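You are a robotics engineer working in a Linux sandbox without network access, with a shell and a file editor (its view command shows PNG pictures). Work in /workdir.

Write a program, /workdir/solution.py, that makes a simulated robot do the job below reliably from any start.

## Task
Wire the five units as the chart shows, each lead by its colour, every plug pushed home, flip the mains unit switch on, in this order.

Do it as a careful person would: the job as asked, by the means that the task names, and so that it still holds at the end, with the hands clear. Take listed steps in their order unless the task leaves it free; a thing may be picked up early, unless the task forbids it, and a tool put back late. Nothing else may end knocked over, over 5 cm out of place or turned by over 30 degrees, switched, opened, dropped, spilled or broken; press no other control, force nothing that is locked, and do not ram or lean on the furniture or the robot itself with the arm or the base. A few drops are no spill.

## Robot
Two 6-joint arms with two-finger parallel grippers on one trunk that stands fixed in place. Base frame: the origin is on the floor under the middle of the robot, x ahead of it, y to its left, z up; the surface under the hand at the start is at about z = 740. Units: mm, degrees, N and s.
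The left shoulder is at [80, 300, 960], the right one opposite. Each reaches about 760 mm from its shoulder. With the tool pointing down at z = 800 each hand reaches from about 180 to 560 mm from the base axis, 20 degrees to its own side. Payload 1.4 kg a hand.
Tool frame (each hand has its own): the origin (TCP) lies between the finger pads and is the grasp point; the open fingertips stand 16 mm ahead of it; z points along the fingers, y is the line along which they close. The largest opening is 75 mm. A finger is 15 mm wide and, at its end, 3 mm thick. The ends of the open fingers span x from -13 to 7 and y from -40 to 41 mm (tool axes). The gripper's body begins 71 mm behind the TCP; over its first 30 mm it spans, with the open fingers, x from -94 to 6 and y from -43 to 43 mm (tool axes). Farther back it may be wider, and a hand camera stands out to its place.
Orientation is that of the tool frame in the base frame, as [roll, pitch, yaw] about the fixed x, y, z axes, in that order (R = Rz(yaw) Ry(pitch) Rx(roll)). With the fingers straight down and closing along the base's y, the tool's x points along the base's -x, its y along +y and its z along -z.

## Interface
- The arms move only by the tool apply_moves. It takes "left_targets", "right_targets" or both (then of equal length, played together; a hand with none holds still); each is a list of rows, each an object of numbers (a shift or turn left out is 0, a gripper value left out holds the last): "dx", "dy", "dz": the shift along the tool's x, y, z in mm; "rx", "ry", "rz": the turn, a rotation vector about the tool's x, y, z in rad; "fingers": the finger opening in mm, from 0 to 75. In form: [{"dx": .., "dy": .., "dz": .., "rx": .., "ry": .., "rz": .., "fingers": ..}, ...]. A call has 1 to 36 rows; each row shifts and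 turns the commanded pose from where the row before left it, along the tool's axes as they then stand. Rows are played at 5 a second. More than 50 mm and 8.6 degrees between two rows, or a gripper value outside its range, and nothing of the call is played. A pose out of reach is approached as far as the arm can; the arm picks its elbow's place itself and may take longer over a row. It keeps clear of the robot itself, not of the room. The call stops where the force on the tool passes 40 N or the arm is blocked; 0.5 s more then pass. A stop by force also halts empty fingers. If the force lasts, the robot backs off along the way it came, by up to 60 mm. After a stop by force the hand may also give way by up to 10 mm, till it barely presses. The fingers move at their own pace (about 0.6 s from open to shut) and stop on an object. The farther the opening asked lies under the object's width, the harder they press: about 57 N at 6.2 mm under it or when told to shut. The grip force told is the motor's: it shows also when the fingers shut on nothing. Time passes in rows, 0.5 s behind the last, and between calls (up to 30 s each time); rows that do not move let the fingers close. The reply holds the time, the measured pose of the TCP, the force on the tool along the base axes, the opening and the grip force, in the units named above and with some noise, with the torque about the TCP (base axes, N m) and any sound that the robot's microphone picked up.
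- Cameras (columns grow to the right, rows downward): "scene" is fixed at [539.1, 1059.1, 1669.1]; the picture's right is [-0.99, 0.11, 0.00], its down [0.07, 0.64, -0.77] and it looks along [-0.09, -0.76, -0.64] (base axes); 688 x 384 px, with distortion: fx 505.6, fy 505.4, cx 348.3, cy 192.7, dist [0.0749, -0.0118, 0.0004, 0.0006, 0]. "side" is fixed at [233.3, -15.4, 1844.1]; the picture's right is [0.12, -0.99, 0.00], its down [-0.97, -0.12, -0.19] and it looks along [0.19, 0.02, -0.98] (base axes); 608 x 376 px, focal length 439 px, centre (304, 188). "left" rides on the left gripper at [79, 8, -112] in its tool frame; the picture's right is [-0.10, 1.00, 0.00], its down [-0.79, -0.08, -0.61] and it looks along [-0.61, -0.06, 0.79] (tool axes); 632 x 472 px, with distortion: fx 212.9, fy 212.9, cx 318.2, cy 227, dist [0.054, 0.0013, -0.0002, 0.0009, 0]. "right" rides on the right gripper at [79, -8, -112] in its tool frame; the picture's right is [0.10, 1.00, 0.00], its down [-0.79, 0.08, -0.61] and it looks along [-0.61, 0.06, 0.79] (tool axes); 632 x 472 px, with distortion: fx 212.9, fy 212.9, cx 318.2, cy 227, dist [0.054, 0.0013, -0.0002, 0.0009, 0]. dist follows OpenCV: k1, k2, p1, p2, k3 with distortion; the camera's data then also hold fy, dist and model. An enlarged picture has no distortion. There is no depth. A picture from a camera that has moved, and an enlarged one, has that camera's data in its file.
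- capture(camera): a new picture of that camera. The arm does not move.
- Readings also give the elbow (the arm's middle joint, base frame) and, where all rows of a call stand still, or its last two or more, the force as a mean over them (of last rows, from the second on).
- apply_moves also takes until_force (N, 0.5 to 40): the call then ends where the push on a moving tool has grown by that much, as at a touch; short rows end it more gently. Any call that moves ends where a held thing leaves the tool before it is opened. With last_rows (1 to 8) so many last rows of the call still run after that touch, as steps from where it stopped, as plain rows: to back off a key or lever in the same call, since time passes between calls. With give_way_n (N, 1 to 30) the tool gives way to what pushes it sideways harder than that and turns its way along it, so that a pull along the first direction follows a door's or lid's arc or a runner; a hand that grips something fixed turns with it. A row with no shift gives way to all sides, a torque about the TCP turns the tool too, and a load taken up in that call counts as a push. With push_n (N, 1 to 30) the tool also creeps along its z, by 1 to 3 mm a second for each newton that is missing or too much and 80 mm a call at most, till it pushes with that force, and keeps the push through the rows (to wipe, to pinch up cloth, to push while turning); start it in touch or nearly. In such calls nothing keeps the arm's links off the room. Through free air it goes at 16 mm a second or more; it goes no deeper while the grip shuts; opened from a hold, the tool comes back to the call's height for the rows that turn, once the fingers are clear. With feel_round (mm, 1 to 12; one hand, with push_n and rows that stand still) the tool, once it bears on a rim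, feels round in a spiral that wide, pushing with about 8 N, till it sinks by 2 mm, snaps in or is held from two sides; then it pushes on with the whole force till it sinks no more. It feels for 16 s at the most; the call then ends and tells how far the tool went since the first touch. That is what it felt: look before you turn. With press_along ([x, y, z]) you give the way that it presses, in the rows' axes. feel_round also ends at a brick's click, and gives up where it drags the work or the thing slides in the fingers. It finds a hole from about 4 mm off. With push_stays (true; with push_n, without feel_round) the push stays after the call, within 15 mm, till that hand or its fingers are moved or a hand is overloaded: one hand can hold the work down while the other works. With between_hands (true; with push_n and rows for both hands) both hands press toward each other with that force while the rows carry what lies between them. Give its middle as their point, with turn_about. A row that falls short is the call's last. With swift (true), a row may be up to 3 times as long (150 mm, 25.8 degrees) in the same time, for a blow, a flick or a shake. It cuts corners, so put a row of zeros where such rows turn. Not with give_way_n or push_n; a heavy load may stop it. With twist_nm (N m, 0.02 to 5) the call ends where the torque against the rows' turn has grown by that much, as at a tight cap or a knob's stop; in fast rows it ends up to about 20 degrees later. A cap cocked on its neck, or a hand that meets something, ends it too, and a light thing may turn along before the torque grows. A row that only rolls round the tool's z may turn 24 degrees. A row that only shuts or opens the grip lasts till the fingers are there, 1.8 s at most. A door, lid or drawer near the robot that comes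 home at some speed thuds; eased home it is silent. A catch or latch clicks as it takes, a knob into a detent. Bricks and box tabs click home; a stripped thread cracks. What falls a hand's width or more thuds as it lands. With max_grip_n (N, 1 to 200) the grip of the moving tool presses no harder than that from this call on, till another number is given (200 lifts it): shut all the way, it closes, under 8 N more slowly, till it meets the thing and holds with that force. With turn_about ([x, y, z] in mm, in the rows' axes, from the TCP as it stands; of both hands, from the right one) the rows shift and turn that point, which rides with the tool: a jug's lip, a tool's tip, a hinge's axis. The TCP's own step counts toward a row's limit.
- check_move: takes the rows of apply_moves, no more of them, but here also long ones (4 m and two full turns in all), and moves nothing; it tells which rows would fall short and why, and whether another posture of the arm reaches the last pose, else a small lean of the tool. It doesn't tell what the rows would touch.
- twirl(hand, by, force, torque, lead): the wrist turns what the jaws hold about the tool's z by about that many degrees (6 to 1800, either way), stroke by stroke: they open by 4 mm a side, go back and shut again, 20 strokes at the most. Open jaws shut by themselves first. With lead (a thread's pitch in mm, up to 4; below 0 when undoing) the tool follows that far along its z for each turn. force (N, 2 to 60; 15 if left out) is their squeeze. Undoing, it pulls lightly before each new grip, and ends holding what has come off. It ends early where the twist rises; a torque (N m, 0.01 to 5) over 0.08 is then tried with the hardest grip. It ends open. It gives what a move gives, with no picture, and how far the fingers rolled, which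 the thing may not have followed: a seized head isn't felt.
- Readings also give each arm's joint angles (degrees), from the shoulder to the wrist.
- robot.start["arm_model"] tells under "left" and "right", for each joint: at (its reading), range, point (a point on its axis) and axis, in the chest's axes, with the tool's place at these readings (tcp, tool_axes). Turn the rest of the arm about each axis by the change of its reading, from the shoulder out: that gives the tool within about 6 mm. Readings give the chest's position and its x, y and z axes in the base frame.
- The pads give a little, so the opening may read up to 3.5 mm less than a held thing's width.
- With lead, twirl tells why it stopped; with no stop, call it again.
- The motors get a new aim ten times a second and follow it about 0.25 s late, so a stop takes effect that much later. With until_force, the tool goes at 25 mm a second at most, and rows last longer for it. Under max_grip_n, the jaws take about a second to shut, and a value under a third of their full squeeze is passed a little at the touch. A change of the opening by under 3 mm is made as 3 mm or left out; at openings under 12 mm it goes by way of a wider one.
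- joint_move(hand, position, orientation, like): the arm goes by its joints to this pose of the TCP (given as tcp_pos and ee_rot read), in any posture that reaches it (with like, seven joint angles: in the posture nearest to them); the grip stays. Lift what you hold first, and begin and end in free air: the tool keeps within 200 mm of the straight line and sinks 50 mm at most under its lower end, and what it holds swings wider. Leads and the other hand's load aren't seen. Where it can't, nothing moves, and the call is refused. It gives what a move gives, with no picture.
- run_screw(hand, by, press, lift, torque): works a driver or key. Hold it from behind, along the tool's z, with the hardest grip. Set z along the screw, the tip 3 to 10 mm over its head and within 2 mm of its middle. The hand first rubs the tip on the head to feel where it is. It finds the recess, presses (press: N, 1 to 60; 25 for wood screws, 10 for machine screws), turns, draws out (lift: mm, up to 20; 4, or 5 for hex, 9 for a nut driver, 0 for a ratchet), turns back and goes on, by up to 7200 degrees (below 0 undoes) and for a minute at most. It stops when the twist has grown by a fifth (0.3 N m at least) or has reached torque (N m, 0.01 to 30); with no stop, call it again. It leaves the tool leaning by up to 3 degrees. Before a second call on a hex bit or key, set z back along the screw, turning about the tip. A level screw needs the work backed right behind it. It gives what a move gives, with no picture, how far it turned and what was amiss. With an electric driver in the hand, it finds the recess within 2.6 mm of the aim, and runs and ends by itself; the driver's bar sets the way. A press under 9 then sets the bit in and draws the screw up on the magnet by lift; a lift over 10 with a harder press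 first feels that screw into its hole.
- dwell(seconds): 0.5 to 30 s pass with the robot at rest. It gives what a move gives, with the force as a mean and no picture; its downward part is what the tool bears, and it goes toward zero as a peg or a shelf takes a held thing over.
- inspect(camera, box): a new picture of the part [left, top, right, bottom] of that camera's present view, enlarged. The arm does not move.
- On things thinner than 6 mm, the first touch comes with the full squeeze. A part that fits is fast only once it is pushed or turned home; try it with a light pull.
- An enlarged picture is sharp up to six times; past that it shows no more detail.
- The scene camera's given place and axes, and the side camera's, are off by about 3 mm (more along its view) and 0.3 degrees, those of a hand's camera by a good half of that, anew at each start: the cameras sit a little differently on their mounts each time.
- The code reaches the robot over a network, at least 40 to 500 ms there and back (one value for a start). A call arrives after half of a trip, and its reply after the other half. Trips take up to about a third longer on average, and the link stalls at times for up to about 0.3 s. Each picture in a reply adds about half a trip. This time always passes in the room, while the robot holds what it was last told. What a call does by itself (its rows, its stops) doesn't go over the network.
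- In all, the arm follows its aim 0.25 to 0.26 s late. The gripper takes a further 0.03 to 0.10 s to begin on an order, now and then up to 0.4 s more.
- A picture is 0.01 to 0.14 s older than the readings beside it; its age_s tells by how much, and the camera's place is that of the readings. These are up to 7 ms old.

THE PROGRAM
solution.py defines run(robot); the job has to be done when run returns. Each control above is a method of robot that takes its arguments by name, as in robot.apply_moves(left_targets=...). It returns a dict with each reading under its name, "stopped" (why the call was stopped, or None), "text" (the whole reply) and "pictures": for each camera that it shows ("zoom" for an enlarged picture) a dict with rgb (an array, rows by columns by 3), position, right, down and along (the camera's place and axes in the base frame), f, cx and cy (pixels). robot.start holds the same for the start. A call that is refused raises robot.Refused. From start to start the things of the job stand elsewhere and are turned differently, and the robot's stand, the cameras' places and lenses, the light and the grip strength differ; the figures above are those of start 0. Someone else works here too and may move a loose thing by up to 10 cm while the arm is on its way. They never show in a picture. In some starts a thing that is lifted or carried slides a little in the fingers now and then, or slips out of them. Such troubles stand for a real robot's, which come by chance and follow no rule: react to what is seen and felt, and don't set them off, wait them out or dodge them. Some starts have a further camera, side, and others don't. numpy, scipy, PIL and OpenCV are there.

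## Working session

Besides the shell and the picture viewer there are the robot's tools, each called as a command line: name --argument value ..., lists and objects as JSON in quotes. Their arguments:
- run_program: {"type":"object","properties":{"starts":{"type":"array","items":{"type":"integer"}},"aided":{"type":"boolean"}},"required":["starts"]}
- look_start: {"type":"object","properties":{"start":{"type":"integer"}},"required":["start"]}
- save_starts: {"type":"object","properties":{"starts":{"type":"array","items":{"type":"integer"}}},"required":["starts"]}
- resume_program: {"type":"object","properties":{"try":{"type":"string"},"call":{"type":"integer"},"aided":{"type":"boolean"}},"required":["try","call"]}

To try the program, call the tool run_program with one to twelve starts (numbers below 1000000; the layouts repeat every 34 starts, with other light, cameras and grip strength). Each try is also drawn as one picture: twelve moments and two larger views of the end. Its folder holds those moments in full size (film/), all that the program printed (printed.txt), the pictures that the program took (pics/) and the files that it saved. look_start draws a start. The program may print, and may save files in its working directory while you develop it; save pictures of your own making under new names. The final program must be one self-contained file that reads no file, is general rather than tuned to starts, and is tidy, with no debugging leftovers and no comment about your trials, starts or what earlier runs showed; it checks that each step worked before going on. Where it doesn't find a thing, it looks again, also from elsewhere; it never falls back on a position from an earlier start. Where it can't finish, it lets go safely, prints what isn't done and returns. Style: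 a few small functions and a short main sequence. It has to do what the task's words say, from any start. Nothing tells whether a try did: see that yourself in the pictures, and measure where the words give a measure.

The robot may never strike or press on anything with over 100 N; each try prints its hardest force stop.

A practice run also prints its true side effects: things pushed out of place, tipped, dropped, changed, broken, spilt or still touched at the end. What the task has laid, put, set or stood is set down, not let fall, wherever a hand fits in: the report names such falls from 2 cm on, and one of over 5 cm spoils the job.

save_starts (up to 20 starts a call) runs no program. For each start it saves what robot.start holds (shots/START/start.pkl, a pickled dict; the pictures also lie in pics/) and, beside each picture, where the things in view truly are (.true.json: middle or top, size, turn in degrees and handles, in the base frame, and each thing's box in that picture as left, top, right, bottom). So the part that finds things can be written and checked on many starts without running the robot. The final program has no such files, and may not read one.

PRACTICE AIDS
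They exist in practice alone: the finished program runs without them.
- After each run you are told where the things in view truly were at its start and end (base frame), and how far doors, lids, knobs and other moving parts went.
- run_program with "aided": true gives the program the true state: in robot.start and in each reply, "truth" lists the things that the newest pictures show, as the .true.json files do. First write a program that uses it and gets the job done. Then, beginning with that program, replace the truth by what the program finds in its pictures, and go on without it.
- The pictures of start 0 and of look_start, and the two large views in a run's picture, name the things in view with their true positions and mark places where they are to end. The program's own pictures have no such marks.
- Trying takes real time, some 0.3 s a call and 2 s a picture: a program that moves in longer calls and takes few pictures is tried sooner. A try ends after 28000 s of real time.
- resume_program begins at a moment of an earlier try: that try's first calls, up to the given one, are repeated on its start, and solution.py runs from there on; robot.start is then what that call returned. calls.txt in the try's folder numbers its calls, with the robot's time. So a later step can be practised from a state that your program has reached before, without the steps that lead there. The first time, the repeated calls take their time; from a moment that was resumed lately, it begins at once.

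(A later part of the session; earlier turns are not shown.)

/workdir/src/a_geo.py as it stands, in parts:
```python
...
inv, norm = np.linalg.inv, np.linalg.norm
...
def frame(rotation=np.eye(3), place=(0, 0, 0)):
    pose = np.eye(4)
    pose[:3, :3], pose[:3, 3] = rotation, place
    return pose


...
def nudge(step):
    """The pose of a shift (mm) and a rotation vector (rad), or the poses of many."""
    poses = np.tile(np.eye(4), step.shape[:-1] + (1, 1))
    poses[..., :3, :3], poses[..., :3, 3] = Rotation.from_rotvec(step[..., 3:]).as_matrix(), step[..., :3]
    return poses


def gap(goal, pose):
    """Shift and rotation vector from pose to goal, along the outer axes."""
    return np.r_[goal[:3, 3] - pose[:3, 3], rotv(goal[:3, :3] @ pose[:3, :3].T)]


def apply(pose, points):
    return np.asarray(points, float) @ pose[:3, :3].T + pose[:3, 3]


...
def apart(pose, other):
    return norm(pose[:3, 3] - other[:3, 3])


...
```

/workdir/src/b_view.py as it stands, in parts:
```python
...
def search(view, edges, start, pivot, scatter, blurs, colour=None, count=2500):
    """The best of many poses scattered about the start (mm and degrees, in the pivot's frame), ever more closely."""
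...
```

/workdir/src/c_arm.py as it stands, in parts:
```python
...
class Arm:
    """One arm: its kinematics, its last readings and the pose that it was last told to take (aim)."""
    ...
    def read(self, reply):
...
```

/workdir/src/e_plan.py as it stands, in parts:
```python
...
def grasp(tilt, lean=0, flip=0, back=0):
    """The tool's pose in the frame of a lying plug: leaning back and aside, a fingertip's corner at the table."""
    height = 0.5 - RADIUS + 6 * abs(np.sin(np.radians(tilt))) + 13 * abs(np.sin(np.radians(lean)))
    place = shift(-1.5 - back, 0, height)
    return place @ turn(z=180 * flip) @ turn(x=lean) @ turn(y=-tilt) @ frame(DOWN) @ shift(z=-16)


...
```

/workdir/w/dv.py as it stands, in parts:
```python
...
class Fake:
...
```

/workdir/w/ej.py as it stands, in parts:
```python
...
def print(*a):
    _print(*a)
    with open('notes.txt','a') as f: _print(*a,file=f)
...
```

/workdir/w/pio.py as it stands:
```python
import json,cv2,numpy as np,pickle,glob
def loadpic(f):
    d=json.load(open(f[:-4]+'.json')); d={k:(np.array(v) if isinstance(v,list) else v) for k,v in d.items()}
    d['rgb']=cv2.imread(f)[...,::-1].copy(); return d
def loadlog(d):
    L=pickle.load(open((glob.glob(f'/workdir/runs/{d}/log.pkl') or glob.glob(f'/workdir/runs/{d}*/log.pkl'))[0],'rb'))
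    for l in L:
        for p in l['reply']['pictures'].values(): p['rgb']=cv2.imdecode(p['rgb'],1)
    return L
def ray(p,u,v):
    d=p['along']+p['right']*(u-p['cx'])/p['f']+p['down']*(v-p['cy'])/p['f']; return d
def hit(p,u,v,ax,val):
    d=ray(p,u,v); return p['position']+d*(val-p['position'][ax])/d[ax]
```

```bash
cd /workdir && for f in runs/01[6-9]*/ runs/02*/; do n=$f/notes.txt; [ -f $n ] || n=$f/printed.txt; grep -A1 -B1 ' slid ' $n | grep -v '^--' | cut -c1-200 | sed "s|^|${f:5:12} |"; done; python3 - <<'EOF'
import sys; sys.path.insert(0,'w')
from dv import *
for t in (34,40,46):
    e=apply(grasp(t),(79,8,-112)); print(t,np.degrees(np.arccos(abs(e[0])/norm(e))))
EOF
```

```text
016_start0/ 35 t62   push 30 2.1 [ 2.1 -0.1  0.9 -2.6 -0.8 -1.1] [-3.2 -1.  -2.7] [0.05, -0.27, 0.24] heard: snap and): the arm was blocked; the comm
016_start0/ 39 t64 slid 0.5375544944525221 0.7770068734541706
016_start0/ 39 t64 fit 0.78 0.94 tip [17.2 -0.4 -1.2 -1.1  3.3 -1.4] dheld [ 0.9 -0.3 -1.7  1.4  6.1 -0.3] [([517.0, 234.0, 781.0], -91.0, 88)]
016_start0/ 69 t122   push 27 1.9 [ 1.9  0.2  1.1  1.1 -0.1 -0.3] [ 0.4  0.  -1.3] [0.08, 0.08, 0.05] heard: snap nd): the arm was blocked; the comma
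016_start0/ 73 t124 slid 0.5853658536585366 0.7569313308516682
016_start0/ 73 t124 fit 0.76 0.77 tip [14.2 -0.1 -0.7  1.3  4.4 -0.5] dheld [ 1.3 -0.7 -1.6  0.2  6.7 -0.1] [([516.0, 320.0, 781.0], -90.0, 88)]
016_start0/ 106 t189   push 32 6.6 [ 6.6  0.4 -0.9  1.8 -3.9  0.2] [-3.   0.2 -3.6] [-0.06, -0.29, -0.18] heard: snap hand): the arm was blocked; the com
016_start0/ 110 t191 slid 0.6169861956502216 0.7673275924048661
016_start0/ 110 t191 fit 0.77 0.94 tip [28.5 -0.1 -0.2  0.6  2.6 -0.8] dheld [ 0.7  0.4 -2.1 -0.8  6.7  0.2] [([524.0, -255.0, 780.0], -90.0, 90)]
016_start0/ 141 t253   push 27 10.1 [13.9 -0.2 -0.2  2.5 -2.5 -1.1] [-9.3  1.  -3.1] [-0.02, 0.31, -0.05] heard: snap 
016_start0/ 145 t255 slid 0.6367002746457334 0.8946360153256705
016_start0/ 145 t255 fit 0.89 0.85 tip [33.7  0.  -1.6  6.7  2.5 -0.2] dheld [ 1.3  0.  -1.7  3.4  6.8  0.5] [([525.0, -154.0, 780.0], -89.0, 90)]
016_start0/ 163 t293   settle [-1.9 -0.1 -2.7  0.2  0.4 -0.1]
016_start0/ 165 t293 slid 0.4715661553012498 0.727501449376121
016_start0/ 165 t293 fit 0.73 0.78 tip [-33.2   4.4   2.3   4.9   1.9   1.8] dheld [-0.7  1.3  0.1  4.3 -0.3 -0.3] [([471.0, 192.0, 779.0], -88.0, 91)]
016_start0/ 396 t725   push 30 1.9 [ 1.9 -0.7 -0.9  0.5 -2.   0.6] [-2.5 -1.1 -4. ] [0.19, -0.21, 0.04] heard: snap and): the arm was blocked; the comm
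016_start0/ 400 t727 slid 0.55364126900972 0.870786715341156
016_start0/ 400 t727 fit 0.87 0.55 tip [ 7.4  0.6 -1.9  0.6 -1.1 -0.6] dheld [-0.7  0.2 -1.3  1.8  5.   0.6] [([516.0, 147.0, 781.0], -92.0, 87)]
016_start1/ 67 t116   push 23 1.0 [ 4.7  0.2  1.7 -0.4 -1.   0.3] [-16.2  -0.5  -4.3] [-0.02, 0.01, -0.02] heard: snap 
016_start1/ 71 t118 slid 0.6818915377611413 0.8794792672455083
016_start1/ 71 t118 fit 0.88 0.93 tip [16.  -0.  -0.4 -8.3  1.3 -0.4] dheld [ 0.9 -0.1 -1.1 -7.9  4.6 -0.2] [([517.0, 234.0, 780.0], -90.0, 89)]
016_start1/ 103 t180   push 30 11.2 [11.2 -0.7  0.   2.4 -1.2  0.9] [ 1.1  1.  -5.7] [-0.06, 0.23, -0.14] heard: snap and): the arm was blocked; the comm
016_start1/ 107 t182 slid 0.7392345553302603 0.8937440695683601
016_start1/ 107 t182 fit 0.89 0.92 tip [32.7  0.4 -2.1  3.6  3.   1.3] dheld [-1.  -0.3 -0.5  0.5  4.7 -0. ] [([525.0, -154.0, 780.0], -89.0, 90)]
016_start1/ 229 t399   settle [-2.1  1.8 -4.8  0.6  0.5 -0.1]
016_start1/ 231 t399 slid 0.6713114455042175 0.9216955568466638
016_start1/ 231 t399 fit 0.92 0.78 tip [-32.    4.7  -5.9   0.   -9.2  -0.9] dheld [-1.5 -0.3  2.5 -2.4 -9.1  0. ] [([473.0, -60.0, 770.0], -90.0, 99)]
016_start1/ 338 t592   push 23 1.8 [ 5.5  0.4  1.  -0.5 -0.9  0.1] [-13.1   0.7  -2.6] [-0.04, 0.2, -0.06] heard: snap 
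016_start1/ 342 t594 slid 0.6025556379043744 0.7561452814115402
016_start1/ 342 t594 fit 0.76 0.63 tip [14.5 -0.5 -1.4 -0.7 -0.9 -3.3] dheld [ 0.5 -1.2 -0.5  0.3  3.8 -1. ] [([515.0, 146.0, 779.0], -90.0, 92)]
016_start1/ 373 t658   push 30 0.9 [ 0.9  0.5 -2.1  0.5 -0.4  0.8] [ 1.6  0.5 -3. ] [0.0, 0.03, -0.01] heard: snap and): the arm was blocked; the comm
016_start1/ 377 t659 slid 0.6080566526130261 0.8467432950191571
016_start1/ 377 t659 fit 0.85 0.55 tip [ 8.7 -0.4 -2.6  1.7  4.3  1.5] dheld [ 1.9  0.5 -1.3 -0.3  4.   0.1] [([514.0, -110.0, 782.0], -89.0, 85)]
016_start1/ 396 t698   settle [-1.6 -1.8 -2.7 -0.3  0.4  0.1]
016_start1/ 398 t698 slid 0.45895822755034593 0.7571265731928065
016_start1/ 398 t698 fit 0.76 0.76 tip [-24.4  -4.7 -13.7  -1.6   4.1  -3.2] dheld [ 1.1  1.5 -0.1 -0.5 -0.1  0.3] [([480.0, 12.0, 766.0], -93.0, 88)]
016_start2/ 166 t318   push 27 1.8 [ 5.5  0.3  0.5  0.2 -1.3 -0.7] [-13.8  -0.9  -1.2] [0.07, 0.11, 0.03] heard: snap 
016_start2/ 170 t320 slid 0.6470747286913272 0.8033667167370346
016_start2/ 170 t320 fit 0.8 0.93 tip [14.7  0.4 -1.3  2.2  2.9  0.3] dheld [ 1.4  0.3 -1.2  2.   4.9  0.7] [([515.0, -110.0, 780.0], -90.0, 90)]
016_start3/ 124 t236   settle [-2.5  0.  -2.2 -0.   0.5 -0. ]
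016_start3/ 126 t236 slid 0.47609942638623326 0.7793461320883337
016_start3/ 126 t236 fit 0.78 0.94 tip [-6.5 -2.1 -4.   2.5  3.   3.7] dheld [-2.9  0.8  1.2  1.   1.8  0.4] [([473.0, -260.0, 776.0], 93.0, 91)]
016_start3/ 362 t762   settle [-3.5 -3.  -0.2  3.8  0.6  0.1]
016_start3/ 364 t762 slid 0.28862720219710536 0.8443913864667264
016_start3/ 364 t762 fit 0.84 0.74 tip [-27.4 -16.   -6.4   2.    8.5   1.7] dheld [ 0.2  2.2  1.1  2.3 -0.3  0. ] [([476.0, 0.0, 773.0], -86.0, 87)]
016_start3/ 365 t766   settle [-18.5 -15.9   1.3   2.3   7.4   2.7]
016_start3/ 367 t766 slid 0.3878458349163492 0.8315574622120688
016_start3/ 367 t766 fit 0.83 0.74 tip [-26.9 -16.2  -5.8   1.8   7.2   1.6] dheld [-2.1 -1.5 -1.4 -0.4  0.4 -0.1] [([477.0, -1.0, 774.0], -86.0, 87)]
016_start3/ 385 t815 MISS
016_start3/ 389 t818 slid 0.4248578199980463 0.8555347091932458
016_start3/ 389 t818 fit 0.86 0.86 tip [-138.4  -93.7   26.1    7.5   13.8    6.7] dheld [ 1.6  0.9 -0.4  0.2 -0.6  0.3] [([366.0, -81.0, 806.0], -75.0, 79)]
018_start10/ 60 t97 fit 0.86 0.91 tip [-34.2   1.1  -7.2 -21.4  -0.5   2.6] dheld [ 0.2  0.5 -0.  -1.8 -0.7  0.2] [([419.0, 320.0, 773.0], -88.0, 89)]
018_start10/ 63 t102 slid 0.455690318715058 0.8836772983114447
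018_start10/ 63 t102 fit 0.88 0.89 tip [ -6.8   0.3  -3.6 -19.2   1.4   0.1] dheld [ 0.7 -1.5 -0.3  0.2 -0.5  0. ] [([444.0, 321.0, 778.0], -90.0, 88)]
018_start14/ 30 t49 held 0.84 [-3.9 -0.4 -0.8  2.7  0.7  1.8]
018_start14/ 34 t60 slid 0.47142154252770635 0.6797897948519044
018_start14/ 34 t60 fit 0.68 0.87 tip [-32.   -1.9   5.5   5.4  11.6  -1.6] dheld [ 1.4  1.4  1.5  3.4 10.5 -1.4] [([500.0, -219.0, 785.0], -104.0, 93)]
018_start14/ 222 t408 held 0.88 [ 0.7 -0.2 -0.6 13.6  3.1 -0.3]
018_start14/ 226 t417 slid 0.721590905640519 0.8842812341656435
018_start14/ 226 t417 fit 0.88 0.89 tip [-34.   -2.9   7.1  13.8   1.   -0.3] dheld [ 1.8  0.9 -0.7  0.9 -0.1  0.1] [([468.0, -213.0, 784.0], 83.0, 92)]
018_start18/ 110 t186 fit 0.82 0.93 tip [-29.3   0.9  -4.1  -1.2   3.1   1.7] dheld [ 0.2  0.1  0.1  0.4  0.1 -0.1] [([424.0, 320.0, 775.0], -88.0, 89)]
018_start18/ 113 t192 slid 0.5761588722411509 0.7954110898661568
018_start18/ 113 t192 fit 0.8 0.9 tip [-3.6  0.1 -2.2  0.7  0.1 -0.5] dheld [ 1.5  0.6 -0.9  0.1 -0.4 -0.3] [([448.0, 320.0, 777.0], -90.0, 92)]
018_start18/ 337 t605 fit 0.83 0.87 tip [-29.7   2.8  -7.6  -0.7   2.    1.5] dheld [ 0.1  0.2  0.2 -0.   0.2 -0.3] [([425.0, 148.0, 772.0], -89.0, 89)]
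018_start18/ 340 t611 slid 0.6629355730184379 0.8277103340074571
018_start18/ 340 t611 fit 0.83 0.81 tip [-5.6  0.1 -0.2 -0.  -1.2 -0.5] dheld [ 0.   0.9  0.4 -0.3 -0.8 -0.2] [([449.0, 146.0, 779.0], -91.0, 90)]
018_start2/ 269 t530 held 0.8 [ 1.2  0.8 -2.  36.8  1.4  0.3]
018_start2/ 273 t539 slid 0.5683323246676748 0.909940337150674
018_start2/ 273 t539 fit 0.91 0.88 tip [-30.3  -4.8  -1.3  44.2   4.9  -3.7] dheld [ 1.5  0.6  0.1  7.1 -0.6 -0. ] [([459.0, -258.0, 776.0], -93.0, 89)]
018_start2/ 344 t686 fit 0.74 0.89 tip [-33.1   7.4 -18.9  -1.2   3.4  -0.1] dheld [-0.2 -0.4  0.   0.6 -0.2  0. ] [([472.0, 153.0, 762.0], -90.0, 86)]
018_start2/ 347 t693 slid 0.7400760826790169 0.8919710910804582
018_start2/ 347 t693 fit 0.89 0.86 tip [-4.5  1.8 -3.8  0.7  0.2  0.7] dheld [ 0.9  0.7 -0.3  1.2 -0.2  0.8] [([500.0, 147.0, 776.0], -90.0, 89)]
018_start3/ 94 t191 held 0.84 [-0.4 -1.5 -0.8 34.8 -0.3 -0.1]
018_start3/ 98 t201 slid 0.6789374873351259 0.852772466539197
018_start3/ 98 t201 fit 0.85 0.93 tip [-30.7  -0.7 -12.6  38.7   7.2  -0.3] dheld [ 2.2  0.8 -1.1  6.1 -0.6  0.3] [([463.0, -257.0, 767.0], -90.0, 87)]
018_start3/ 179 t373 held 0.71 [ 1.2  0.1 -1.5 -3.6  0.3 -0.4]
018_start3/ 183 t382 slid 0.4797811842336552 0.7090164661742957
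018_start3/ 183 t382 fit 0.71 0.93 tip [-34.7   3.4 -12.1   2.4   6.7  -3. ] dheld [ 0.4  1.  -0.3  0.8  0.1  0.2] [([471.0, 195.0, 767.0], -93.0, 86)]
018_start3/ 469 t1021 fit 0.65 0.84 tip [  2.3 -72.4  -1.7  -6.3  -3.   -9.3] dheld [-0.3 -0.1 -0.2  1.6 -1.  -0. ] [([503.0, 167.0, 777.0], -100.0, 92)]
018_start3/ 472 t1028 slid 0.5463910394810079 0.7077936408925353
018_start3/ 472 t1028 fit 0.71 0.82 tip [  2.6 -71.3   0.9  -4.6  -2.3  -7.9] dheld [ 1.5 -0.3 -0.3  2.4 -2.3  1.1] [([502.0, 167.0, 780.0], -100.0, 90)]
018_start7/ 301 t551 held 0.86 [-2.6 -0.9 -2.2 35.4 -1.5 -0.6]
018_start7/ 305 t560 slid 0.746767419388565 0.8982647501750629
018_start7/ 305 t560 fit 0.9 0.88 tip [-35.   -5.3 -15.   39.5   7.    0.1] dheld [ 0.7  0.1 -0.2  7.4  1.1  0.7] [([470.0, -116.0, 765.0], -88.0, 86)]
018_start7/ 420 t762 held 0.75 [ 0.9 -2.5  1.9 -0.8 -1.5 -2.1]
018_start7/ 424 t772 slid 0.7307342991628253 0.8880884830810932
018_start7/ 424 t772 fit 0.89 0.9 tip [-34.8   5.2  -5.6  -1.3   0.7   0.1] dheld [ 0.2  0.8  0.1 -0.3 -0.1  0.1] [([471.0, -61.0, 772.0], -88.0, 90)]
019_start12/ 139 t228 fit 0.77 0.93 tip [-28.3   0.6   6.9  21.4  -2.9  -0.7] dheld [ 0.3 -0.2  0.4  2.3  0.  -0.3] [([418.0, -153.0, 785.0], -92.0, 92)]
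019_start12/ 142 t234 slid 0.6357172763397021 0.8697325191704748
019_start12/ 142 t234 fit 0.87 0.92 tip [-3.6 -0.1 -1.2 18.6 -0.3 -0.1] dheld [ 1.1  1.  -0.5  0.1  0.1 -0. ] [([442.0, -154.0, 779.0], -90.0, 90)]
019_start12/ 243 t408 held 0.86 [-0.5 -0.3 -0.1 -0.2 -1.2 -0.5]
019_start12/ 250 t419 slid 0.7353622047737857 0.9064160640886715
019_start12/ 250 t419 fit 0.91 0.88 tip [-24.7   7.1 -17.    0.1   2.3   0.4] dheld [ 1.6  0.6 -0.5 -0.2 -0.9  0.3] [([430.0, -59.0, 763.0], -89.0, 87)]
019_start15/ 22 t27 held 0.88 [ 0.1 -1.  -1.6  0.2 -0.9 -0.4]
019_start15/ 30 t39 slid 0.6270038888972099 0.8452097130068875
019_start15/ 30 t39 fit 0.85 0.91 tip [-23.9   6.9   7.1  -1.8  -0.3   4.5] dheld [-0.6  1.1  0.2 -0.1  0.1  0.4] [([421.0, -250.0, 785.0], -85.0, 93)]
019_start15/ 392 t622 held 0.88 [ 1.1  0.5 -1.9 -1.   0.8  0. ]
019_start15/ 400 t634 slid 0.5356035989903152 0.8610589494658208
019_start15/ 400 t634 fit 0.86 0.88 tip [-28.7   6.2   4.6  36.1  -4.7   4.5] dheld [ 0.6 -1.3  0.3 39.  -0.9 -0.2] [([415.0, -150.0, 784.0], -86.0, 92)]
019_start15/ 403 t639 slid 0.6808943089430894 0.8855534709193247
019_start15/ 403 t639 fit 0.89 0.86 tip [-5.3  1.6  1.1 43.1  3.7 -0.5] dheld [-0.9  0.7 -0.3  4.8  0.8  0.1] [([439.0, -153.0, 783.0], -89.0, 87)]
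019_start16/ 178 t302 held 0.86 [ 0.5 -1.1 -0.  -1.1 -2.3 -0.2]
019_start16/ 187 t317 slid 0.5791520464456738 0.8025734666979403
019_start16/ 187 t317 fit 0.8 0.88 tip [-28.1  -2.4  -8.    1.6   0.5  -0.4] dheld [ 1.3  1.  -0.4  1.2 -0.   0.1] [([476.0, -112.0, 772.0], -90.0, 89)]
019_start17/ 370 t590 fit 0.77 0.83 tip [-31.5 -11.9 -11.8   2.9   0.5   0.2] dheld [-0.1 -0.1  0.3  3.7 -0.7 -0.5] [([476.0, -78.0, 767.0], -92.0, 89)]
019_start17/ 373 t596 slid 0.6512585665792554 0.8368155169536943
019_start17/ 373 t596 fit 0.84 0.86 tip [-3.  -2.3 -3.7  0.4  3.1 -0. ] dheld [ 2.8 -0.6 -0.5 -3.1 -0.2 -0.1] [([500.0, -68.0, 776.0], -92.0, 89)]
019_start17/ 1009 t1571 fit 0.8 0.89 tip [-28.8  -3.1 -11.7  -0.5   1.5   0.5] dheld [ 0.2  0.  -0.1 -0.3 -0.  -0.1] [([477.0, 187.0, 768.0], -89.0, 89)]
019_start17/ 1012 t1578 slid 0.6802380553553297 0.8336520076481836
019_start17/ 1012 t1578 fit 0.83 0.89 tip [-3.8 -0.3 -0.8  0.9 -1.4  0.1] dheld [ 1.4  0.  -0.6  0.6 -1.6  0. ] [([500.0, 190.0, 779.0], -91.0, 90)]
019_start8/ 260 t478 fit 0.85 0.87 tip [-26.7  -4.7 -14.3  -1.2   5.3  -2.3] dheld [ 0.2 -0.1 -0.2 -0.2  0.  -0.1] [([430.0, -114.0, 765.0], -92.0, 88)]
019_start8/ 263 t484 slid 0.6895535640507581 0.9161973252244617
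019_start8/ 263 t484 fit 0.92 0.85 tip [ -3.1  -1.  -15.4  -0.3  17.6  -0.6] dheld [ 2.2  1.2 -4.1  0.2 16.7 -0.5] [([451.0, -111.0, 775.0], -90.0, 92)]
019_start8/ 272 t504 fit 0.76 0.87 tip [-4.7  1.  -3.  -2.1 -4.2  0.6] dheld [ 0.4 -0.2 -0.2 -2.3 -0.5 -0. ] [([447.0, -110.0, 779.0], -88.0, 110)]
019_start8/ 275 t511 slid 0.7144134899034448 0.9341948161954465
019_start8/ 275 t511 fit 0.93 0.87 tip [ 0.2 -0.2  1.  -2.6 -1.6  0.1] dheld [ 6.4 -0.1 -0.2  0.1  0.3  0.5] [([446.0, -111.0, 785.0], -89.0, 106)]
019_start8/ 349 t664 fit 0.88 0.88 tip [-24.   -5.9 -14.9  -0.3   4.3  -2.1] dheld [ 0.   0.4  0.1  0.3 -0.4 -0. ] [([431.0, -71.0, 764.0], -92.0, 88)]
019_start8/ 352 t670 slid 0.5948604090480137 0.9298484619763125
019_start8/ 352 t670 fit 0.93 0.88 tip [-6.5 -0.5 -5.5  0.6  1.   0.1] dheld [ 1.  -0.9  0.   0.1 -0.1 -0.1] [([447.0, -67.0, 773.0], -90.0, 92)]
019_start9/ 65 t99 fit 0.86 0.94 tip [-36.3   4.7  -0.   21.    1.9   2.7] dheld [-0.2  0.3 -0.3 -0.4 -0.3 -0. ] [([466.0, 324.0, 778.0], -87.0, 90)]
019_start9/ 68 t105 slid 0.5120891257265786 0.8767642574829992
019_start9/ 68 t105 fit 0.88 0.88 tip [-7.8  1.1 -3.  21.6 -1.4  0.4] dheld [-1.2  1.  -0.3  0.   0.2  0.2] [([497.0, 319.0, 776.0], -91.0, 91)]
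019_start9/ 321 t524 held 0.77 [-1.1  0.7 -1.5  0.4  5.5  0.5]
019_start9/ 330 t538 slid 0.4238026805834606 0.779073266180706
019_start9/ 330 t538 fit 0.78 0.9 tip [-31.7   1.   -7.9   1.2   2.3  -0.8] dheld [ 1.  -1.9 -0.4 -0.5  0.2 -0.7] [([472.0, 17.0, 771.0], -91.0, 89)]
019_start9/ 333 t543 slid 0.5535371723810985 0.8184824181332415
019_start9/ 333 t543 fit 0.82 0.94 tip [-6.5  0.1 -3.6 -0.7 -1.6 -0.1] dheld [-0.4  1.   0.2 -0.4 -0.  -0.3] [([498.0, 16.0, 776.0], -89.0, 91)]
019_start9/ 370 t608 held 0.8 [ 1.1 -1.2 -1.3 -1.  -0.5 -0.8]
019_start9/ 377 t618 slid 0.6796618375192068 0.8678087979893303
019_start9/ 377 t618 fit 0.87 0.89 tip [-30.    6.6  -6.2  -1.   -0.6   2.3] dheld [-1.7  0.9  0.6  0.6  0.8  0.1] [([474.0, -61.0, 773.0], -87.0, 90)]
019_start9/ 380 t623 slid 0.661245576514333 0.8426458160817323
019_start9/ 380 t623 fit 0.84 0.76 tip [-7.4 -1.6 -0.3 -0.2  1.2 -0.1] dheld [ 0.  -1.2  1.  -0.2 -0.1  0. ] [([498.0, -66.0, 778.0], -89.0, 89)]
020_start17/ 113 t198 MISS
020_start17/ 118 t203 slid 0.66181177113338 0.8125664267850958
020_start17/ 118 t203 fit 0.81 0.89 tip [-13.4   0.4  -8.8   1.1  13.5  -0.8] dheld [-3.7  0.1 -1.2  0.9 14.8 -0.6] [([493.0, 65.0, 778.0], -89.0, 96)]
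020_start17/ 505 t887 held 0.67 [-1.3 -0.9 -0.4  1.9 -0.2 -0.1]
020_start17/ 511 t897 slid 0.6719461255502062 0.841826029949718
020_start17/ 511 t897 fit 0.84 0.87 tip [-34.   -2.5 -13.7   0.1   7.9  -0.6] dheld [-1.5 -0.  -0.2 -1.3  3.8 -0.5] [([472.0, 62.0, 767.0], -90.0, 90)]
020_start17/ 514 t902 slid 0.47851562499999983 0.69538758837857
020_start17/ 514 t902 fit 0.7 0.87 tip [-5.7 -5.2 -3.1 -0.8  2.1 -1.6] dheld [-0.3  0.5 -0.1 -0.7  3.  -0.9] [([501.0, 60.0, 778.0], -83.0, 98)]
020_start17/ 523 t922 fit 0.73 0.84 tip [-9.2 -0.3 -1.8  0.3 -2.  -0.3] dheld [-0.3 -0.5  0.   0.3 -0.2  0.2] [([497.0, 64.0, 779.0], -79.0, 100)]
020_start17/ 526 t928 slid 0.6122937657481409 0.8342721462249756
020_start17/ 526 t928 fit 0.83 0.86 tip [-6.6 -2.5 -2.9  0.2  8.4 -1.4] dheld [-0.3 -0.1 -1.7  0.   7.9 -1.3] [([500.0, 62.0, 783.0], -81.0, 98)]
020_start19/ 288 t527 held 0.81 [-0.6  0.1 -0.8  0.5 -1.8 -0.5]
020_start19/ 296 t541 slid 0.4090090136189239 0.8322450736460992
020_start19/ 296 t541 fit 0.83 0.92 tip [-34.2  -1.3  -6.9  -2.3   1.4   2.5] dheld [ 0.6 -1.6 -0.4 -0.2 -0.   0.2] [([469.0, 14.0, 772.0], -88.0, 90)]
020_start19/ 299 t546 slid 0.46837069462948694 0.781394016142077
020_start19/ 299 t546 fit 0.78 0.91 tip [-7.1  1.5 -1.9 -0.7 -0.9 -0.8] dheld [-0.6  1.   0.7 -0.5 -0.  -0.1] [([498.0, 17.0, 778.0], -90.0, 91)]
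020_start20/ 60 t116 held 0.79 [ 1.7  1.  -1.7 -1.8  1.1 -0.5]
020_start20/ 68 t131 slid 0.5555549104877977 0.7221832933267617
020_start20/ 68 t131 fit 0.72 0.89 tip [-30.2  -0.3  -1.7  39.5   1.7  -2.3] dheld [ 1.5 -1.2  0.5 37.7 -0.4  0.4] [([425.0, 90.0, 776.0], -91.0, 90)]
020_start20/ 229 t453 fit 0.71 0.86 tip [-27.   -7.8   7.4  43.    2.   -2.6] dheld [ 0.  -0.3  0.3  5.6  0.3 -0. ] [([415.0, -362.0, 784.0], -92.0, 92)]
020_start20/ 232 t460 slid 0.7686424474187381 0.9238339998753988
020_start20/ 232 t460 fit 0.92 0.91 tip [-6.9  0.7 -2.2 43.4 -0.8  0.7] dheld [ 1.5 -0.6 -0.1  1.7  0.4  0.7] [([436.0, -355.0, 775.0], -90.0, 94)]
020_start20/ 426 t865 held 0.83 [ 3.5  0.5 -0.7 43.   0.4  0.1]
020_start20/ 435 t881 slid 0.6642007572789578 0.8461272020948314
020_start20/ 435 t881 fit 0.85 0.91 tip [-29.3   1.7 -13.6  46.    2.   -2. ] dheld [ 0.9  0.8 -0.7  2.1 -0.3 -0.2] [([424.0, 136.0, 767.0], -91.0, 87)]
020_start22/ 138 t226 held 0.9 [ -1.    0.4   0.9 -14.4   0.   -0.3]
020_start22/ 145 t237 slid 0.5387818290855875 0.8187044882253418
020_start22/ 145 t237 fit 0.82 0.91 tip [-34.1   1.8 -11.1 -17.7   3.4   3.2] dheld [ 0.1 -1.2  0.2 -2.  -0.1  0.1] [([462.0, -253.0, 769.0], -86.0, 88)]
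020_start22/ 210 t346 held 0.79 [ 1.1  1.2  0.1 -0.4 -1.7 -0.1]
020_start22/ 219 t359 slid 0.5816768661682739 0.8240695863563291
020_start22/ 219 t359 fit 0.82 0.88 tip [-27.8  -7.3 -15.6  -3.8   2.6   2.6] dheld [-0.4 -0.9  0.  -0.   0.4 -0. ] [([476.0, 81.0, 766.0], -87.0, 87)]
020_start22/ 279 t467 fit 0.73 0.86 tip [-33.   -2.  -12.9  -1.1   1.2   2.6] dheld [ 0.1 -0.5  0.3 -0.8 -0.3 -0.1] [([472.0, -169.0, 768.0], -87.0, 87)]
020_start22/ 282 t472 slid 0.6914961052918864 0.8721397722518236
020_start22/ 282 t472 fit 0.87 0.88 tip [-5.2 -0.8 -1.9  1.3  0.6  0.3] dheld [ 0.2 -0.5 -0.5  0.7 -0.1  0.4] [([499.0, -167.0, 778.0], -90.0, 88)]
020_start22/ 313 t526 held 0.87 [-1.5  0.7  0.9  0.7 -1.5  0.3]
020_start22/ 321 t537 slid 0.6564652160455524 0.8676811023868929
020_start22/ 321 t537 fit 0.87 0.91 tip [-27.5  -6.  -14.   -2.6   1.2   2.7] dheld [ 1.  -0.7 -0.3 -0.2 -0.2 -0.1] [([477.0, 39.0, 766.0], -87.0, 88)]
020_start22/ 397 t670 fit 0.74 0.85 tip [-32.   -5.4 -12.3  -1.9   2.6   2.5] dheld [ 0.1 -0.5 -0.3  1.3  0.3 -0.1] [([474.0, -91.0, 768.0], -87.0, 87)]
020_start22/ 400 t677 slid 0.648555391612791 0.8124842889867085
020_start22/ 400 t677 fit 0.81 0.88 tip [-4.4 -0.2 -2.2 -0.9 -0.4  0.1] dheld [ 1.2 -0.5  0.3 -0.6 -0.4 -0.1] [([501.0, -84.0, 778.0], -90.0, 90)]
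020_start23/ 406 t755 MISS
020_start23/ 411 t760 slid 0.5784773201845789 0.7669234700974599
020_start23/ 411 t760 fit 0.77 0.82 tip [-7.6 -0.9 -4.2  0.   1.7  0.7] dheld [ 2.8 -0.3 -1.6 -1.   1.   0.8] [([496.0, -117.0, 776.0], -90.0, 87)]
020_start24/ 23 t32 held 0.83 [-0.3 -0.9 -0.5  0.3 -0.3  0.2]
020_start24/ 31 t45 slid 0.6768642447418738 0.8623326959847037
020_start24/ 31 t45 fit 0.86 0.94 tip [-34.2   2.9  -4.    1.9  -0.7  -0.5] dheld [ 1.8  0.8 -0.2  1.2 -0.8 -0.3] [([467.0, 237.0, 776.0], -90.0, 90)]
020_start25/ 219 t403 held 0.79 [ 2.7  0.5 -0.3  2.8 -0.9  1.3]
020_start25/ 226 t415 slid 0.6020056493370664 0.8184025107304553
020_start25/ 226 t415 fit 0.82 0.93 tip [-36.   -0.8 -15.3   2.8   8.8   0.7] dheld [ 2.   1.1 -0.6  1.1 -0.  -0.4] [([459.0, -257.0, 764.0], -90.0, 86)]
020_start26/ 108 t204 held 0.84 [ 3.4 -0.9 -0.4 42.8 -0.7  0.5]
020_start26/ 117 t219 slid 0.5548790337350735 0.8699209098208298
020_start26/ 117 t219 fit 0.87 0.89 tip [-32.9  -1.5  -8.4  39.4   6.4   1.2] dheld [ 1.4 -0.9  0.8  0.5  0.2 -0.3] [([469.0, -113.0, 771.0], -87.0, 88)]
34 23.181144383043957
40 17.44425498669432
46 11.778733374119424
```

```bash
cd /workdir && python3 w/sum.py 020_start26 | cut -c1-220; python3 w/sum.py 020_start17 | cut -c1-160 | tail -32
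```

```text
## /020_start26
 crossed {'red'}
14 y START/l (464,94|-80) g0,-40,0: h0.98 h0.97 w13.0 H0.86 f.84/.94 f.87/.93 1.4 3.7 7.0 8.7 p16:10.1 p19:10.6 p22:11.1 p25:12.6! p28:12.4! p30:12.6! p30:14.6*! HOME
56 y KEY/l (408,388|80) g0,-40,0: h0.96 h0.97 w14.1 H0.87 f.8/.94 f.86/.9 2.2 3.5 6.2 7.2 p16:8.4 p19:8.9 p22:9.6 p25:10.0! p28:7.7! p30:4.6! p30:-5.3! p30:-4.2! p32:11.5*! HOME
100 r POWER/r (472,-274|-90) g0,-34,0: h0.95 h0.91 w13.0 H0.84 SLID f.87/.89 f.81/.89 4.0 6.0 9.0 10.4 p16:13.4* HOME
137 r LOAD/l (470,42|30) g0,-40,0: h0.95 h0.96 w13.1 H0.82 f.79/.92 f.83/.93 3.0 3.4 3.6 3.8 MISS f.84/.91 f.89/.9 3.0 5.7 9.0 12.4* HOME
184 w LOGIC/l (420,42|-70) g0,-40,0: h0.94 h0.95 w13.1 H0.92 f.77/.91 f.85/.93 3.6 5.3 7.0 9.3 p16:11.6* HOME
220 w SUPPLY/l (326,230|110) g0,18,0 MOVE: h1.0 h1.0 w13.1
243 w SUPPLY/l (328,218|90) g0,0,0 MOVE: h0.92 h0.91 w14.0
265 w SUPPLY/l (396,222|40) g0,-40,0: h0.79 h0.88 w14.0 H0.8 f.77/.89 f.85/.89 2.9 3.8 5.9 9.2* HOME
299 g COIL/r (510,-212|60) g-13,-40,5 MOVE LEAD: h0.9 L1.0/0.0 <green lead: the plug lies the other way round>
314 b PULSE/l (310,-172|-80) g0,-40,0: h1.0 h1.0 w14.0 H0.79 f.92/.88 f.77/.77 4.0 4.8 8.0 9.1 p16:10.5 p19:13.4* HOME
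352 b STEP/r (276,158|110) g0,-20,0 MOVE: h0.92 h1.0 w14.2 REFUSED
375 b STEP/l (340,138|40) g0,-40,0: h0.86 h0.88 w14.3 H0.85 f.81/.87 f.79/.78 1.6 2.2 5.8 7.3 p16:11.5* HOME
416 g MOTOR/r (418,-32|120) g0,0,0 MOVE: h0.81 h0.74 w13.4 SNAG [-15. -21. SNAG [-25. -36. <green lead: the plug was held back on its way>
447 g COIL/r (440,-254|-110) g31,-0,177 MOVE: h0.92 h0.86 w13.5
469 g COIL/r (446,-244|-110) g31,-0,177 MOVE: h0.9 h0.89 w13.6
491 g COIL/r (430,-232|-110) g31,-0,177 MOVE: h0.88 h0.93 w13.6
513 g COIL/r (430,-226|-110) g31,-0,177 MOVE: h0.89 h0.9 w13.9
534 g MOTOR/r (440,16|70) g0,-40,0: h0.79 h0.81 w0.9 h0.73 L0.21/0.33 h0.77 COMB24 w12.8 H0.51 <green lead: the fingers hold another plug>
566 g COIL/r (430,-202|-120) g31,-0,177 MOVE: h0.87 h0.92 w13.8
588 g MOTOR/r (436,24|80) g0,-40,0: h0.83 h0.85 w13.3 H0.83 <green lead: the fingers hold another plug>
611 g COIL/r (430,-216|-110) g0,18,0 MOVE: h0.89 h0.97 w14.0
634 g COIL/r (376,-220|-30) g0,-40,0: h1.0 h0.99 w13.2 H0.81 f.88/.86 f.82/.83 4.4 9.3 10.3 10.7 p16:10.8 p19:11.2 p22:11.4 p25:11.5 p28:7.2! p30:3.9! p30:12.4! p30:9.5! p32:-1.3! p32:0.3! p32:18.3! p32:21.2! NO SNAP sea
704 g MOTOR/r (428,-50|100) g0,-40,0: h0.84 h0.8 w12.9 H0.55 <green lead: the fingers hold another plug>
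727 g MOTOR/r (438,-62|90) g0,-34,0: h0.67 h0.71 w13.1 H0.71 SNAG [-26. -16. f.74/.85 f.73/.88 3.4 9.9 15.9 16.9 p16:17.8 p19:23.3 p22:32.9* HOME knob 0.87 11.0 9.0 w10.9 s6:1.3 s10:7.9 s14:16.9 s18:17.5 knob 0.85 11.1 -
165 b PULSE/r (332,-222|-80) g0,-20,0 MOVE: h0.91 h0.86 w14.3 crossed {'red', 'green'}
187 b PULSE/r (344,-214|-30) g0,-40,0: h0.87 h0.93 w14.1 H0.72 f.75/.9 f.76/.9 2.8 4.1 7.0 8.3 p16:10.9 p19:12.8* HOME crossed {'red'}
224 b STEP/r (282,118|90) g0,-20,0 MOVE: h0.99 h0.95 w14.1 crossed {'red'}
247 b STEP/l (380,142|60) g0,-40,0: h1.0 h0.87 w14.1 H0.87 f.91/.95 f.88/.87 2.1 2.9 5.5 7.5 p16:8.5 p19:11.8* HOME
284 g COIL/l (408,-188|-90) g0,-40,0 MOVE: h0.71 h0.99 w12.7
307 g COIL/r (398,-224|-60) g0,-40,0: h0.96 h0.98 w12.7 H0.81 f.79/.93 f.81/.89 3.5 6.1 13.6 21.3 p16:24.0 p19:26.4 p22:30.4 p25:33.1* HOME
345 g MOTOR/r (370,-82|100) g0,-40,0: h0.9 h0.94 w12.7 H0.72 f.67/.89 f.7/.86 1.8 5.2 13.5 19.5 p16:25.0 p19:31.4* HOME
382 w SUPPLY/l (356,260|80) g0,-40,0: h0.96 L0.07/0.3 h1.0 w12.9 H0.86 f.87/.92 f.9/.87 3.1 4.3 5.8 7.5 p16:8.6 p19:10.4 p22:12.9* HOME
420 w LOGIC/l (392,4|-80) g0,-40,0: h0.94 L0.32/0.1 h0.9 w13.0 H0.8 f.53/.85 f.64/.83 2.9 3.2 3.2 3.3 MISS f.64/.79 f.68/.77 2.5 2.8 3.1 3.2 MISS f.72/.83 f.7/.
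496 w LOGIC/l (418,42|-30) g0,-40,0: h0.95 L0.3/0.27 h0.97 w13.0 H0.67 SLID f.84/.87 SLID f.7/.87 -0.5 -0.5 -0.6 -0.5 MISS f.73/.84 SLID f.83/.86 -1.0 -0.9 -1.0
570 r LOAD/r (362,36|80) g0,-40,0: h0.9 h0.89 w12.7 H0.71 f.77/.83 f.63/.82 3.5 4.3 6.0 7.0 p16:7.9 p19:12.0* HOME
608 r POWER/l (304,-122|-120) g0,-20,0 MOVE: h0.92 h1.0 w13.0
632 r POWER/r (388,-124|-40) g0,-40,0: h0.98 h0.98 w12.7 H0.88 f.74/.76 f.68/.77 2.4 3.7 5.0 9.5* HOME
666 w LOGIC/r (418,52|-20) g0,-40,0 MOVE: h0.91 L0.28/0.03 h0.86 w13.0
687 w LOGIC/l (442,62|0) g0,-40,0: h0.58 <white lead: no plug where one was seen>
703 w LOGIC/l (230,216|80) g0,18,0 MOVE: h0.46 <white lead: no plug where one was seen>
718 w LOGIC/r (224,-222|-100) g0,0,180 MOVE: h0.7 L0.0/0.0 h0.64 w0.0 h0.68 L0.8/0.0 <white lead: the plug lies the other way round>
742 w LOGIC/r (224,-222|83) g28,0,0 MOVE: h0.68 L0.86/0.0 <white lead: the plug lies the other way round>
758 w LOGIC/r (224,-222|-93) g-28,0,178 MOVE: h0.62 L0.83/0.0 <white lead: the plug lies the other way round>
774 w LOGIC/r (224,-222|80) g0,0,0 MOVE: h0.76 h0.7 w0.0 <white lead: the fingers did not close on the plug>
796 w LOGIC/r (224,-222|80) g14,0,0 MOVE: h0.74 L0.28/0.0 h0.49 w0.0 h0.62 L0.0/0.0 h0.56 COMB24 w0.0 h0.59 <white lead: no plug where one was seen>
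831 w LOGIC/r (226,-132|80) g14,0,0 MOVE: h0.55 <white lead: no plug where one was seen>
847 w LOGIC/r (230,124|-100) g0,0,180 MOVE: h0.46 <white lead: no plug where one was seen> REFUSED
863 w LOGIC/l (248,292|100) g0,-20,0 MOVE: h0.42 <white lead: no plug where one was seen>
884 w LOGIC/r (294,146|80) g13,-40,-5 MOVE: h0.48 <white lead: no plug where one was seen>
900 w LOGIC/l (240,204|-90) g0,-20,0 MOVE: h0.49 <white lead: no plug where one was seen>
921 w LOGIC/l (288,-74|90) g0,0,180 MOVE: h0.5 <white lead: no plug where one was seen>
943 w LOGIC/r (288,-154|-100) g0,22,179 MOVE: h0.62 L0.0/0.0 h0.64 w0.0 h0.64 L0.0/0.0 h0.49 COMB24 w0.0 h0.52 <white lead: no plug where one was seen>
984 w LOGIC/l (288,56|-80) g-28,-20,5 MOVE: h0.36 <white lead: no plug where one was seen>
1012 w LOGIC/r (224,-370|-100) g31,21,174 MOVE: h0.51 <white lead: no plug where one was seen>
1034 w LOGIC/l (288,132|-110) g-14,-20,2 MOVE: h0.33 <white lead: no plug where one was seen>
1061 w LOGIC/l (238,362|100) g28,0,0 MOVE: h0.45 <white lead: no plug where one was seen> <Not done: no plug is home in LOGIC, and the switch is left off.> <rea
```

```bash
cd /workdir && grep -E '^(7[89]|8[0-9]|9[0-2]|65[0-9]|66[0-9]|67[0-9]|68[0-9]|69[0-9]) ' runs/020_start26/notes.txt | grep -v survey | cut -c1-190; python3 - <<'EOF'
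import sys; sys.path.insert(0,'w')
from dv import *
L=loadlog('020_start26')
for i in (83,84,85,86):
    r=L[i]['reply']; print(i,len(L[i]['args']['left_targets']),r['clock'],r['stopped'])
EOF
grep -h "push" runs/01[89]*/notes.txt runs/018*/printed.txt runs/020*/notes.txt 2>/dev/null| grep snap | awk '{print $4}' | sort -n | uniq -c
```

```text
78 t145   feel 8 6.2 [ 8.2  0.1  2.5 -0.1 -1.3 -0.5] [-4.5  1.3 -2.9] set()
79 t148   feel 13 7.2 [10.5 -0.1  3.   0.1 -1.2 -0.5] [-14.4   0.6  -0.1] set()
80 t152   push 16 8.4 [12.4  0.1  3.8 -0.  -1.4 -0.7] [-14.2  -0.6  -0.8] set() 
81 t155   push 19 8.9 [13.2  0.   4.3  0.2 -1.  -0.6] [-17.    0.8  -2.3] set() 
82 t159   push 22 9.6 [13.9  0.   4.2 -0.3 -1.3 -0.4] [-13.3   1.4  -0.9] set() 
83 t161   push 25 10.0 [10.   0.6  2.6  0.4  0.7 -0.5] [ 2.   0.8 -4.5] set() nd): the arm was blocked; the comma
84 t164   push 28 7.7 [ 7.8  1.4  2.4  0.2 -0.3 -0.1] [-3.2 -0.7 -2.5] set() and): the arm was blocked; the comm
85 t166   push 30 4.6 [ 4.7  1.4  2.6 -0.7 -0.5  0.9] [-3.1 -0.5 -1.9] set() and): the arm was blocked; the comm
86 t169   push 30 -5.3 [-5.2  1.2 -2.6 -0.5  1.4  0.6] [-5.2 -0.2  0.3] set() nd): the arm was blocked; the comma
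87 t172   push 30 -4.2 [-4.2  0.4  2.6  0.4 -1.6 -0.3] [-6.2  1.1  1.1] set() and): the arm was blocked; the comm
88 t174   push 32 11.5 [11.6  1.5  4.9  0.2 -3.9 -0.2] [-0.2 -0.6 -3.8] {'snap'} nd): the arm was blocked; the comma
90 t176 HOME
651 t1161 fit 0.82 0.83 tip [-7.2 -1.6 -5.1  1.3  1.6 -0.3] dheld [-0.1  0.3 -0.4 -0.7 -0.1  0. ] [([487.0, -256.0, 772.0], -90.0, 93)]
652 t1166   feel 3 4.4 [ 5.2 -0.4  2.3  0.  -1.1  0.1] [-0.2 -0.7 -2.3] set()
653 t1170   feel 3 9.3 [10.1 -0.4  2.4  0.  -1.2 -0.1] [-0.2 -0.3 -1.3] set()
654 t1172   feel 8 10.3 [12.3 -1.   3.4  0.1 -0.9 -0.4] [-7.9 -0.5  1.1] set()
655 t1174   feel 13 10.7 [14.  -1.2  4.3 -0.  -0.9 -0.3] [-12.5  -0.3   3.3] set()
656 t1177   push 16 10.8 [14.8 -1.3  5.2 -0.1 -1.  -0.4] [-15.3  -0.7   1. ] set() 
657 t1181   push 19 11.2 [15.5 -1.4  5.5 -0.4 -1.  -0.2] [-18.4  -1.6   1. ] set() 
658 t1184   push 22 11.4 [15.7 -1.6  5.5 -0.2 -1.  -0.3] [-18.8  -1.2   2.9] set() 
659 t1188   push 25 11.5 [15.8 -1.4  5.6  0.1 -1.1 -0.5] [-16.6  -0.4   2.5] set() 
660 t1190   push 28 7.2 [ 7.2 -1.   3.7 -0.4  1.3  0.1] [-2.2 -0.6  0.3] set() and): the arm was blocked; the comm
661 t1193   push 30 3.9 [ 3.9 -0.7  3.6 -0.   1.2 -0.2] [-8.5  0.6  3.4] set() and): the arm was blocked; the comm
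662 t1194   push 30 12.4 [12.4 -0.1  3.1  0.9 -1.2 -1.4] [-0.3  0.7  1.5] set() and): the force on the tool passed 
663 t1197   push 30 9.5 [ 9.5 -1.1  4.5 -0.7  0.1  0.6] [-4.4  0.  -0.1] set() hand): the arm was blocked; the com
664 t1200   push 32 -1.3 [-1.3 -2.3  1.7  0.1  1.5  0.2] [-6.3 -0.4 -1.1] set() hand): the arm was blocked; the com
665 t1202   push 32 0.3 [ 0.3 -0.3  8.  -0.6 -0.2  0.8] [-4.3 -1.3  2.1] set() and): the arm was blocked; the comm
666 t1205   push 32 18.3 [18.3 -0.3  6.6 -0.2 -4.4 -0.1] [-2.5  1.  -1.8] set() hand): the arm was blocked; the com
667 t1208   push 32 21.2 [21.2 -0.6  6.7  0.7 -2.4 -0.6] [-4.2  0.8 -2.6] set() hand): the arm was blocked; the com
669 t1210 NO SNAP
676 t1219 seated COIL 0.9 [-9.4  0.5  1.2 -0.1 -1.3 -2.8]
679 t1228 regrip [ 2.3 -0.2  4.4 -0.  -0.4  0.1] 13.1
680 t1228 held 0.86 [-2.8 -1.6 -3.2  0.7  1.1 -0.4]
682 t1228 fit 0.86 0.81 tip [22.8  0.2 -0.8  1.2  2.4  0.2] dheld [-0.  -0.1 -0.1  0.2 -0.1  0.1] [([515.0, -255.0, 780.0], -89.0, 90)]
683 t1236   push 16 22.6 [26.6 -1.   3.4 -0.  -1.5 -0.4] [-8.4  1.4 -2.9] set() 
684 t1239   push 19 23.4 [27.7 -1.2  3.7  0.1 -1.1 -0.5] [-15.1  -0.6  -2.5] set() 
685 t1243   push 22 24.2 [28.5 -1.3  3.4  0.6 -1.2 -0.7] [-19.   -1.7  -0.1] set() 
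686 t1247   push 25 26.2 [30.5 -0.8  3.9  0.6 -1.5 -0.7] [-16.   -0.6  -4.1] set() 
687 t1249   push 28 27.4 [27.4 -0.   1.8  0.5  0.1 -0.7] [-1.5  0.4 -2.9] set() and): the arm was blocked; the comm
688 t1252   push 30 28.6 [28.6 -0.5  1.7 -0.1 -0.7 -0.1] [ 0.6  0.  -3.6] set() and): the arm was blocked; the comm
689 t1254   push 30 29.0 [29.   0.3  2.3  1.3 -0.8  0.3] [ 2.2  0.8 -5. ] set() hand): the arm was blocked; the com
690 t1256   push 30 29.7 [29.7 -0.2  2.2  0.7 -0.9 -0.6] [ 0.4  1.1 -4.9] set() and): the arm was blocked; the comm
691 t1259   push 32 30.8 [30.8 -0.8  2.3  0.8 -1.3 -0.4] [-0.4  0.3 -2.8] set() and): the arm was blocked; the comm
692 t1262   push 32 32.4 [32.4  0.8  2.4  0.8 -1.8 -0.7] [ 1.1  0.7 -5.3] {'snap'} hand): the arm was blocked; the com
83 18 161.2 stopped in row 8 (left hand): the arm was blocked; the commanded pose is now the measured one
84 23 163.7 stopped in row 10 (left hand): the arm was blocked; the commanded pose is now the measured one
85 25 166.3 stopped in row 10 (left hand): the arm was blocked; the commanded pose is now the measured one
86 24 168.8 stopped in row 9 (left hand): the arm was blocked; the commanded pose is now the measured one
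     59 16
     54 19
     24 22
     22 25
      6 28
     13 30
      7 32
```

```bash
cd /workdir && cat > w/blk.py <<'EOF'
from dv import *
import re
B=[];N=[]
for run in [d.split('/')[-1] for d in sorted(glob.glob('runs/020*')+glob.glob('runs/019*'))]:
    L=loadlog(run); R=Fake(L); arms={h:Arm(R,h) for h in('left','right')}; t=0
    for i,l in enumerate(L):
        a=l['args']; r=l['reply']
        if l['call']=='joint_move': h=a['hand']; arms[h].aim=frame(Rotation.from_euler('xyz',a['orientation'],degrees=True).as_matrix(),a['position'])
        elif l['call']=='apply_moves':
            h='left' if 'left_targets' in a else 'right'; A=arms[h]; lag=[]; p0=A.pose; ang=[]
            for row in a[h+'_targets']:
                A.aim=A.aim@nudge(np.array([row.get(k,0) for k in('dx','dy','dz','rx','ry','rz')],float)); lag.append(apart(A.aim,p0)); ang.append(np.degrees(norm(gap(A.aim,p0)[3:])))
            if l['tag'][:1]==('push',) and len(lag)>5:
                if r['stopped'] and 'blocked' in r['stopped']:
                    k=int(re.search(r'row (\d+)',r['stopped'])[1]); B.append((run,i,np.array(lag[:k]),np.array(ang[:k]),r['clock']-t,len(lag)))
                elif not r['stopped']: N.append((run,i,np.array(lag),np.array(ang),r['clock']-t,len(lag)))
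        else: continue
        arms[h].read(r); t=r['clock']
np.set_printoptions(precision=0)
print(len(B),len(N))
for b in sorted(B,key=lambda b:b[2].max())[:14]: print('B',b[0][4:],b[1],b[2],b[3][-4:],round(b[4],1))
for b in sorted(N,key=lambda b:-b[2].max())[:8]: print('N',b[0][4:],b[1],b[2],b[3].max().round(),round(b[4],1))
EOF
python3 w/blk.py
```

```text
71 283
B start9 152 [145. 174. 204. 187. 213. 183. 153. 125. 152. 181. 210. 222. 209. 184.] [40. 42. 40. 34.] 3.4
B start8 113 [132. 165. 199. 183. 203. 224. 193. 163.] [40. 44. 38. 32.] 2.3
B start26 83 [128. 156. 186. 216. 213. 219. 226. 201.] [40. 42. 44. 39.] 2.4
B start25 192 [132. 163. 195. 228. 201. 214. 176. 138. 141. 168. 194. 220. 209. 223. 190.] [43. 40. 45. 37.] 3.7
B start9 112 [145. 172. 199. 228. 217. 227.] [38. 44. 42. 43.] 1.8
B start20 240 [133. 158. 183. 210. 221. 229. 195. 161.] [42. 45. 38. 31.] 2.3
B start26 41 [122. 157. 193. 230. 207. 218. 185. 152. 121. 134. 161. 189. 217. 227. 211. 180.] [41. 43. 40. 34.] 3.8
B start4 139 [145. 173. 202. 231. 223. 226. 195.] [44. 42. 43. 37.] 2.0
B start19 155 [119. 153. 189. 226. 219. 233. 196.] [42. 41. 44. 37.] 2.1
B start23 104 [ 31.  61.  92. 122. 149. 177. 205. 234. 225. 232.] [41. 46. 44. 46.] 2.7
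B start23 103 [133. 162. 192. 222. 224. 229. 234.] [42. 43. 44. 45.] 2.1
B start13 253 [134. 167. 201. 235. 212. 227.] [39. 46. 40. 44.] 2.0
B start24 221 [134. 161. 189. 218. 207. 237. 198. 159. 122. 135. 164. 193. 222. 222. 204. 174.] [44. 43. 40. 34.] 3.7
B start8 116 [ 41.  83. 124. 151. 179. 208. 237. 221. 234.] [36. 42. 38. 41.] 2.5
N start20 280 [156. 182. 208. 235. 219. 209. 176. 144. 151. 159. 185. 210. 219. 227. 212. 184. 156. 148.] 45.0 4.6
N start23 105 [ 36.  72. 108. 136. 164. 194. 224. 217. 231. 196. 161. 127. 124. 153. 182. 211. 227. 212. 176. 141. 129.] 43.0 5.1
N start13 99 [142. 170. 200. 230. 222. 222. 198. 174. 151. 156. 189. 222. 213. 215. 179. 143. 145.] 45.0 4.2
N start26 686 [118. 149. 181. 213. 194. 224. 188. 153. 119. 140. 161. 186. 212. 230. 199. 165. 132. 141.] 44.0 4.4
N start17 77 [132. 159. 186. 214. 205. 229. 201. 173. 146. 152. 172. 193. 217. 192. 164. 137. 143.] 44.0 4.0
N start8 161 [129. 160. 192. 225. 203. 219. 189. 160. 132. 133. 157. 181. 205. 229. 201. 163. 126. 128.] 45.0 4.3
N start23 64 [128. 154. 181. 208. 203. 227. 198. 169. 141. 143. 164. 185. 212. 187. 166. 144. 140.] 43.0 4.2
N start26 659 [145. 171. 198. 225. 207. 210. 175. 141. 143. 175. 207. 207. 195. 170. 145. 138.] 43.0 4.0
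```

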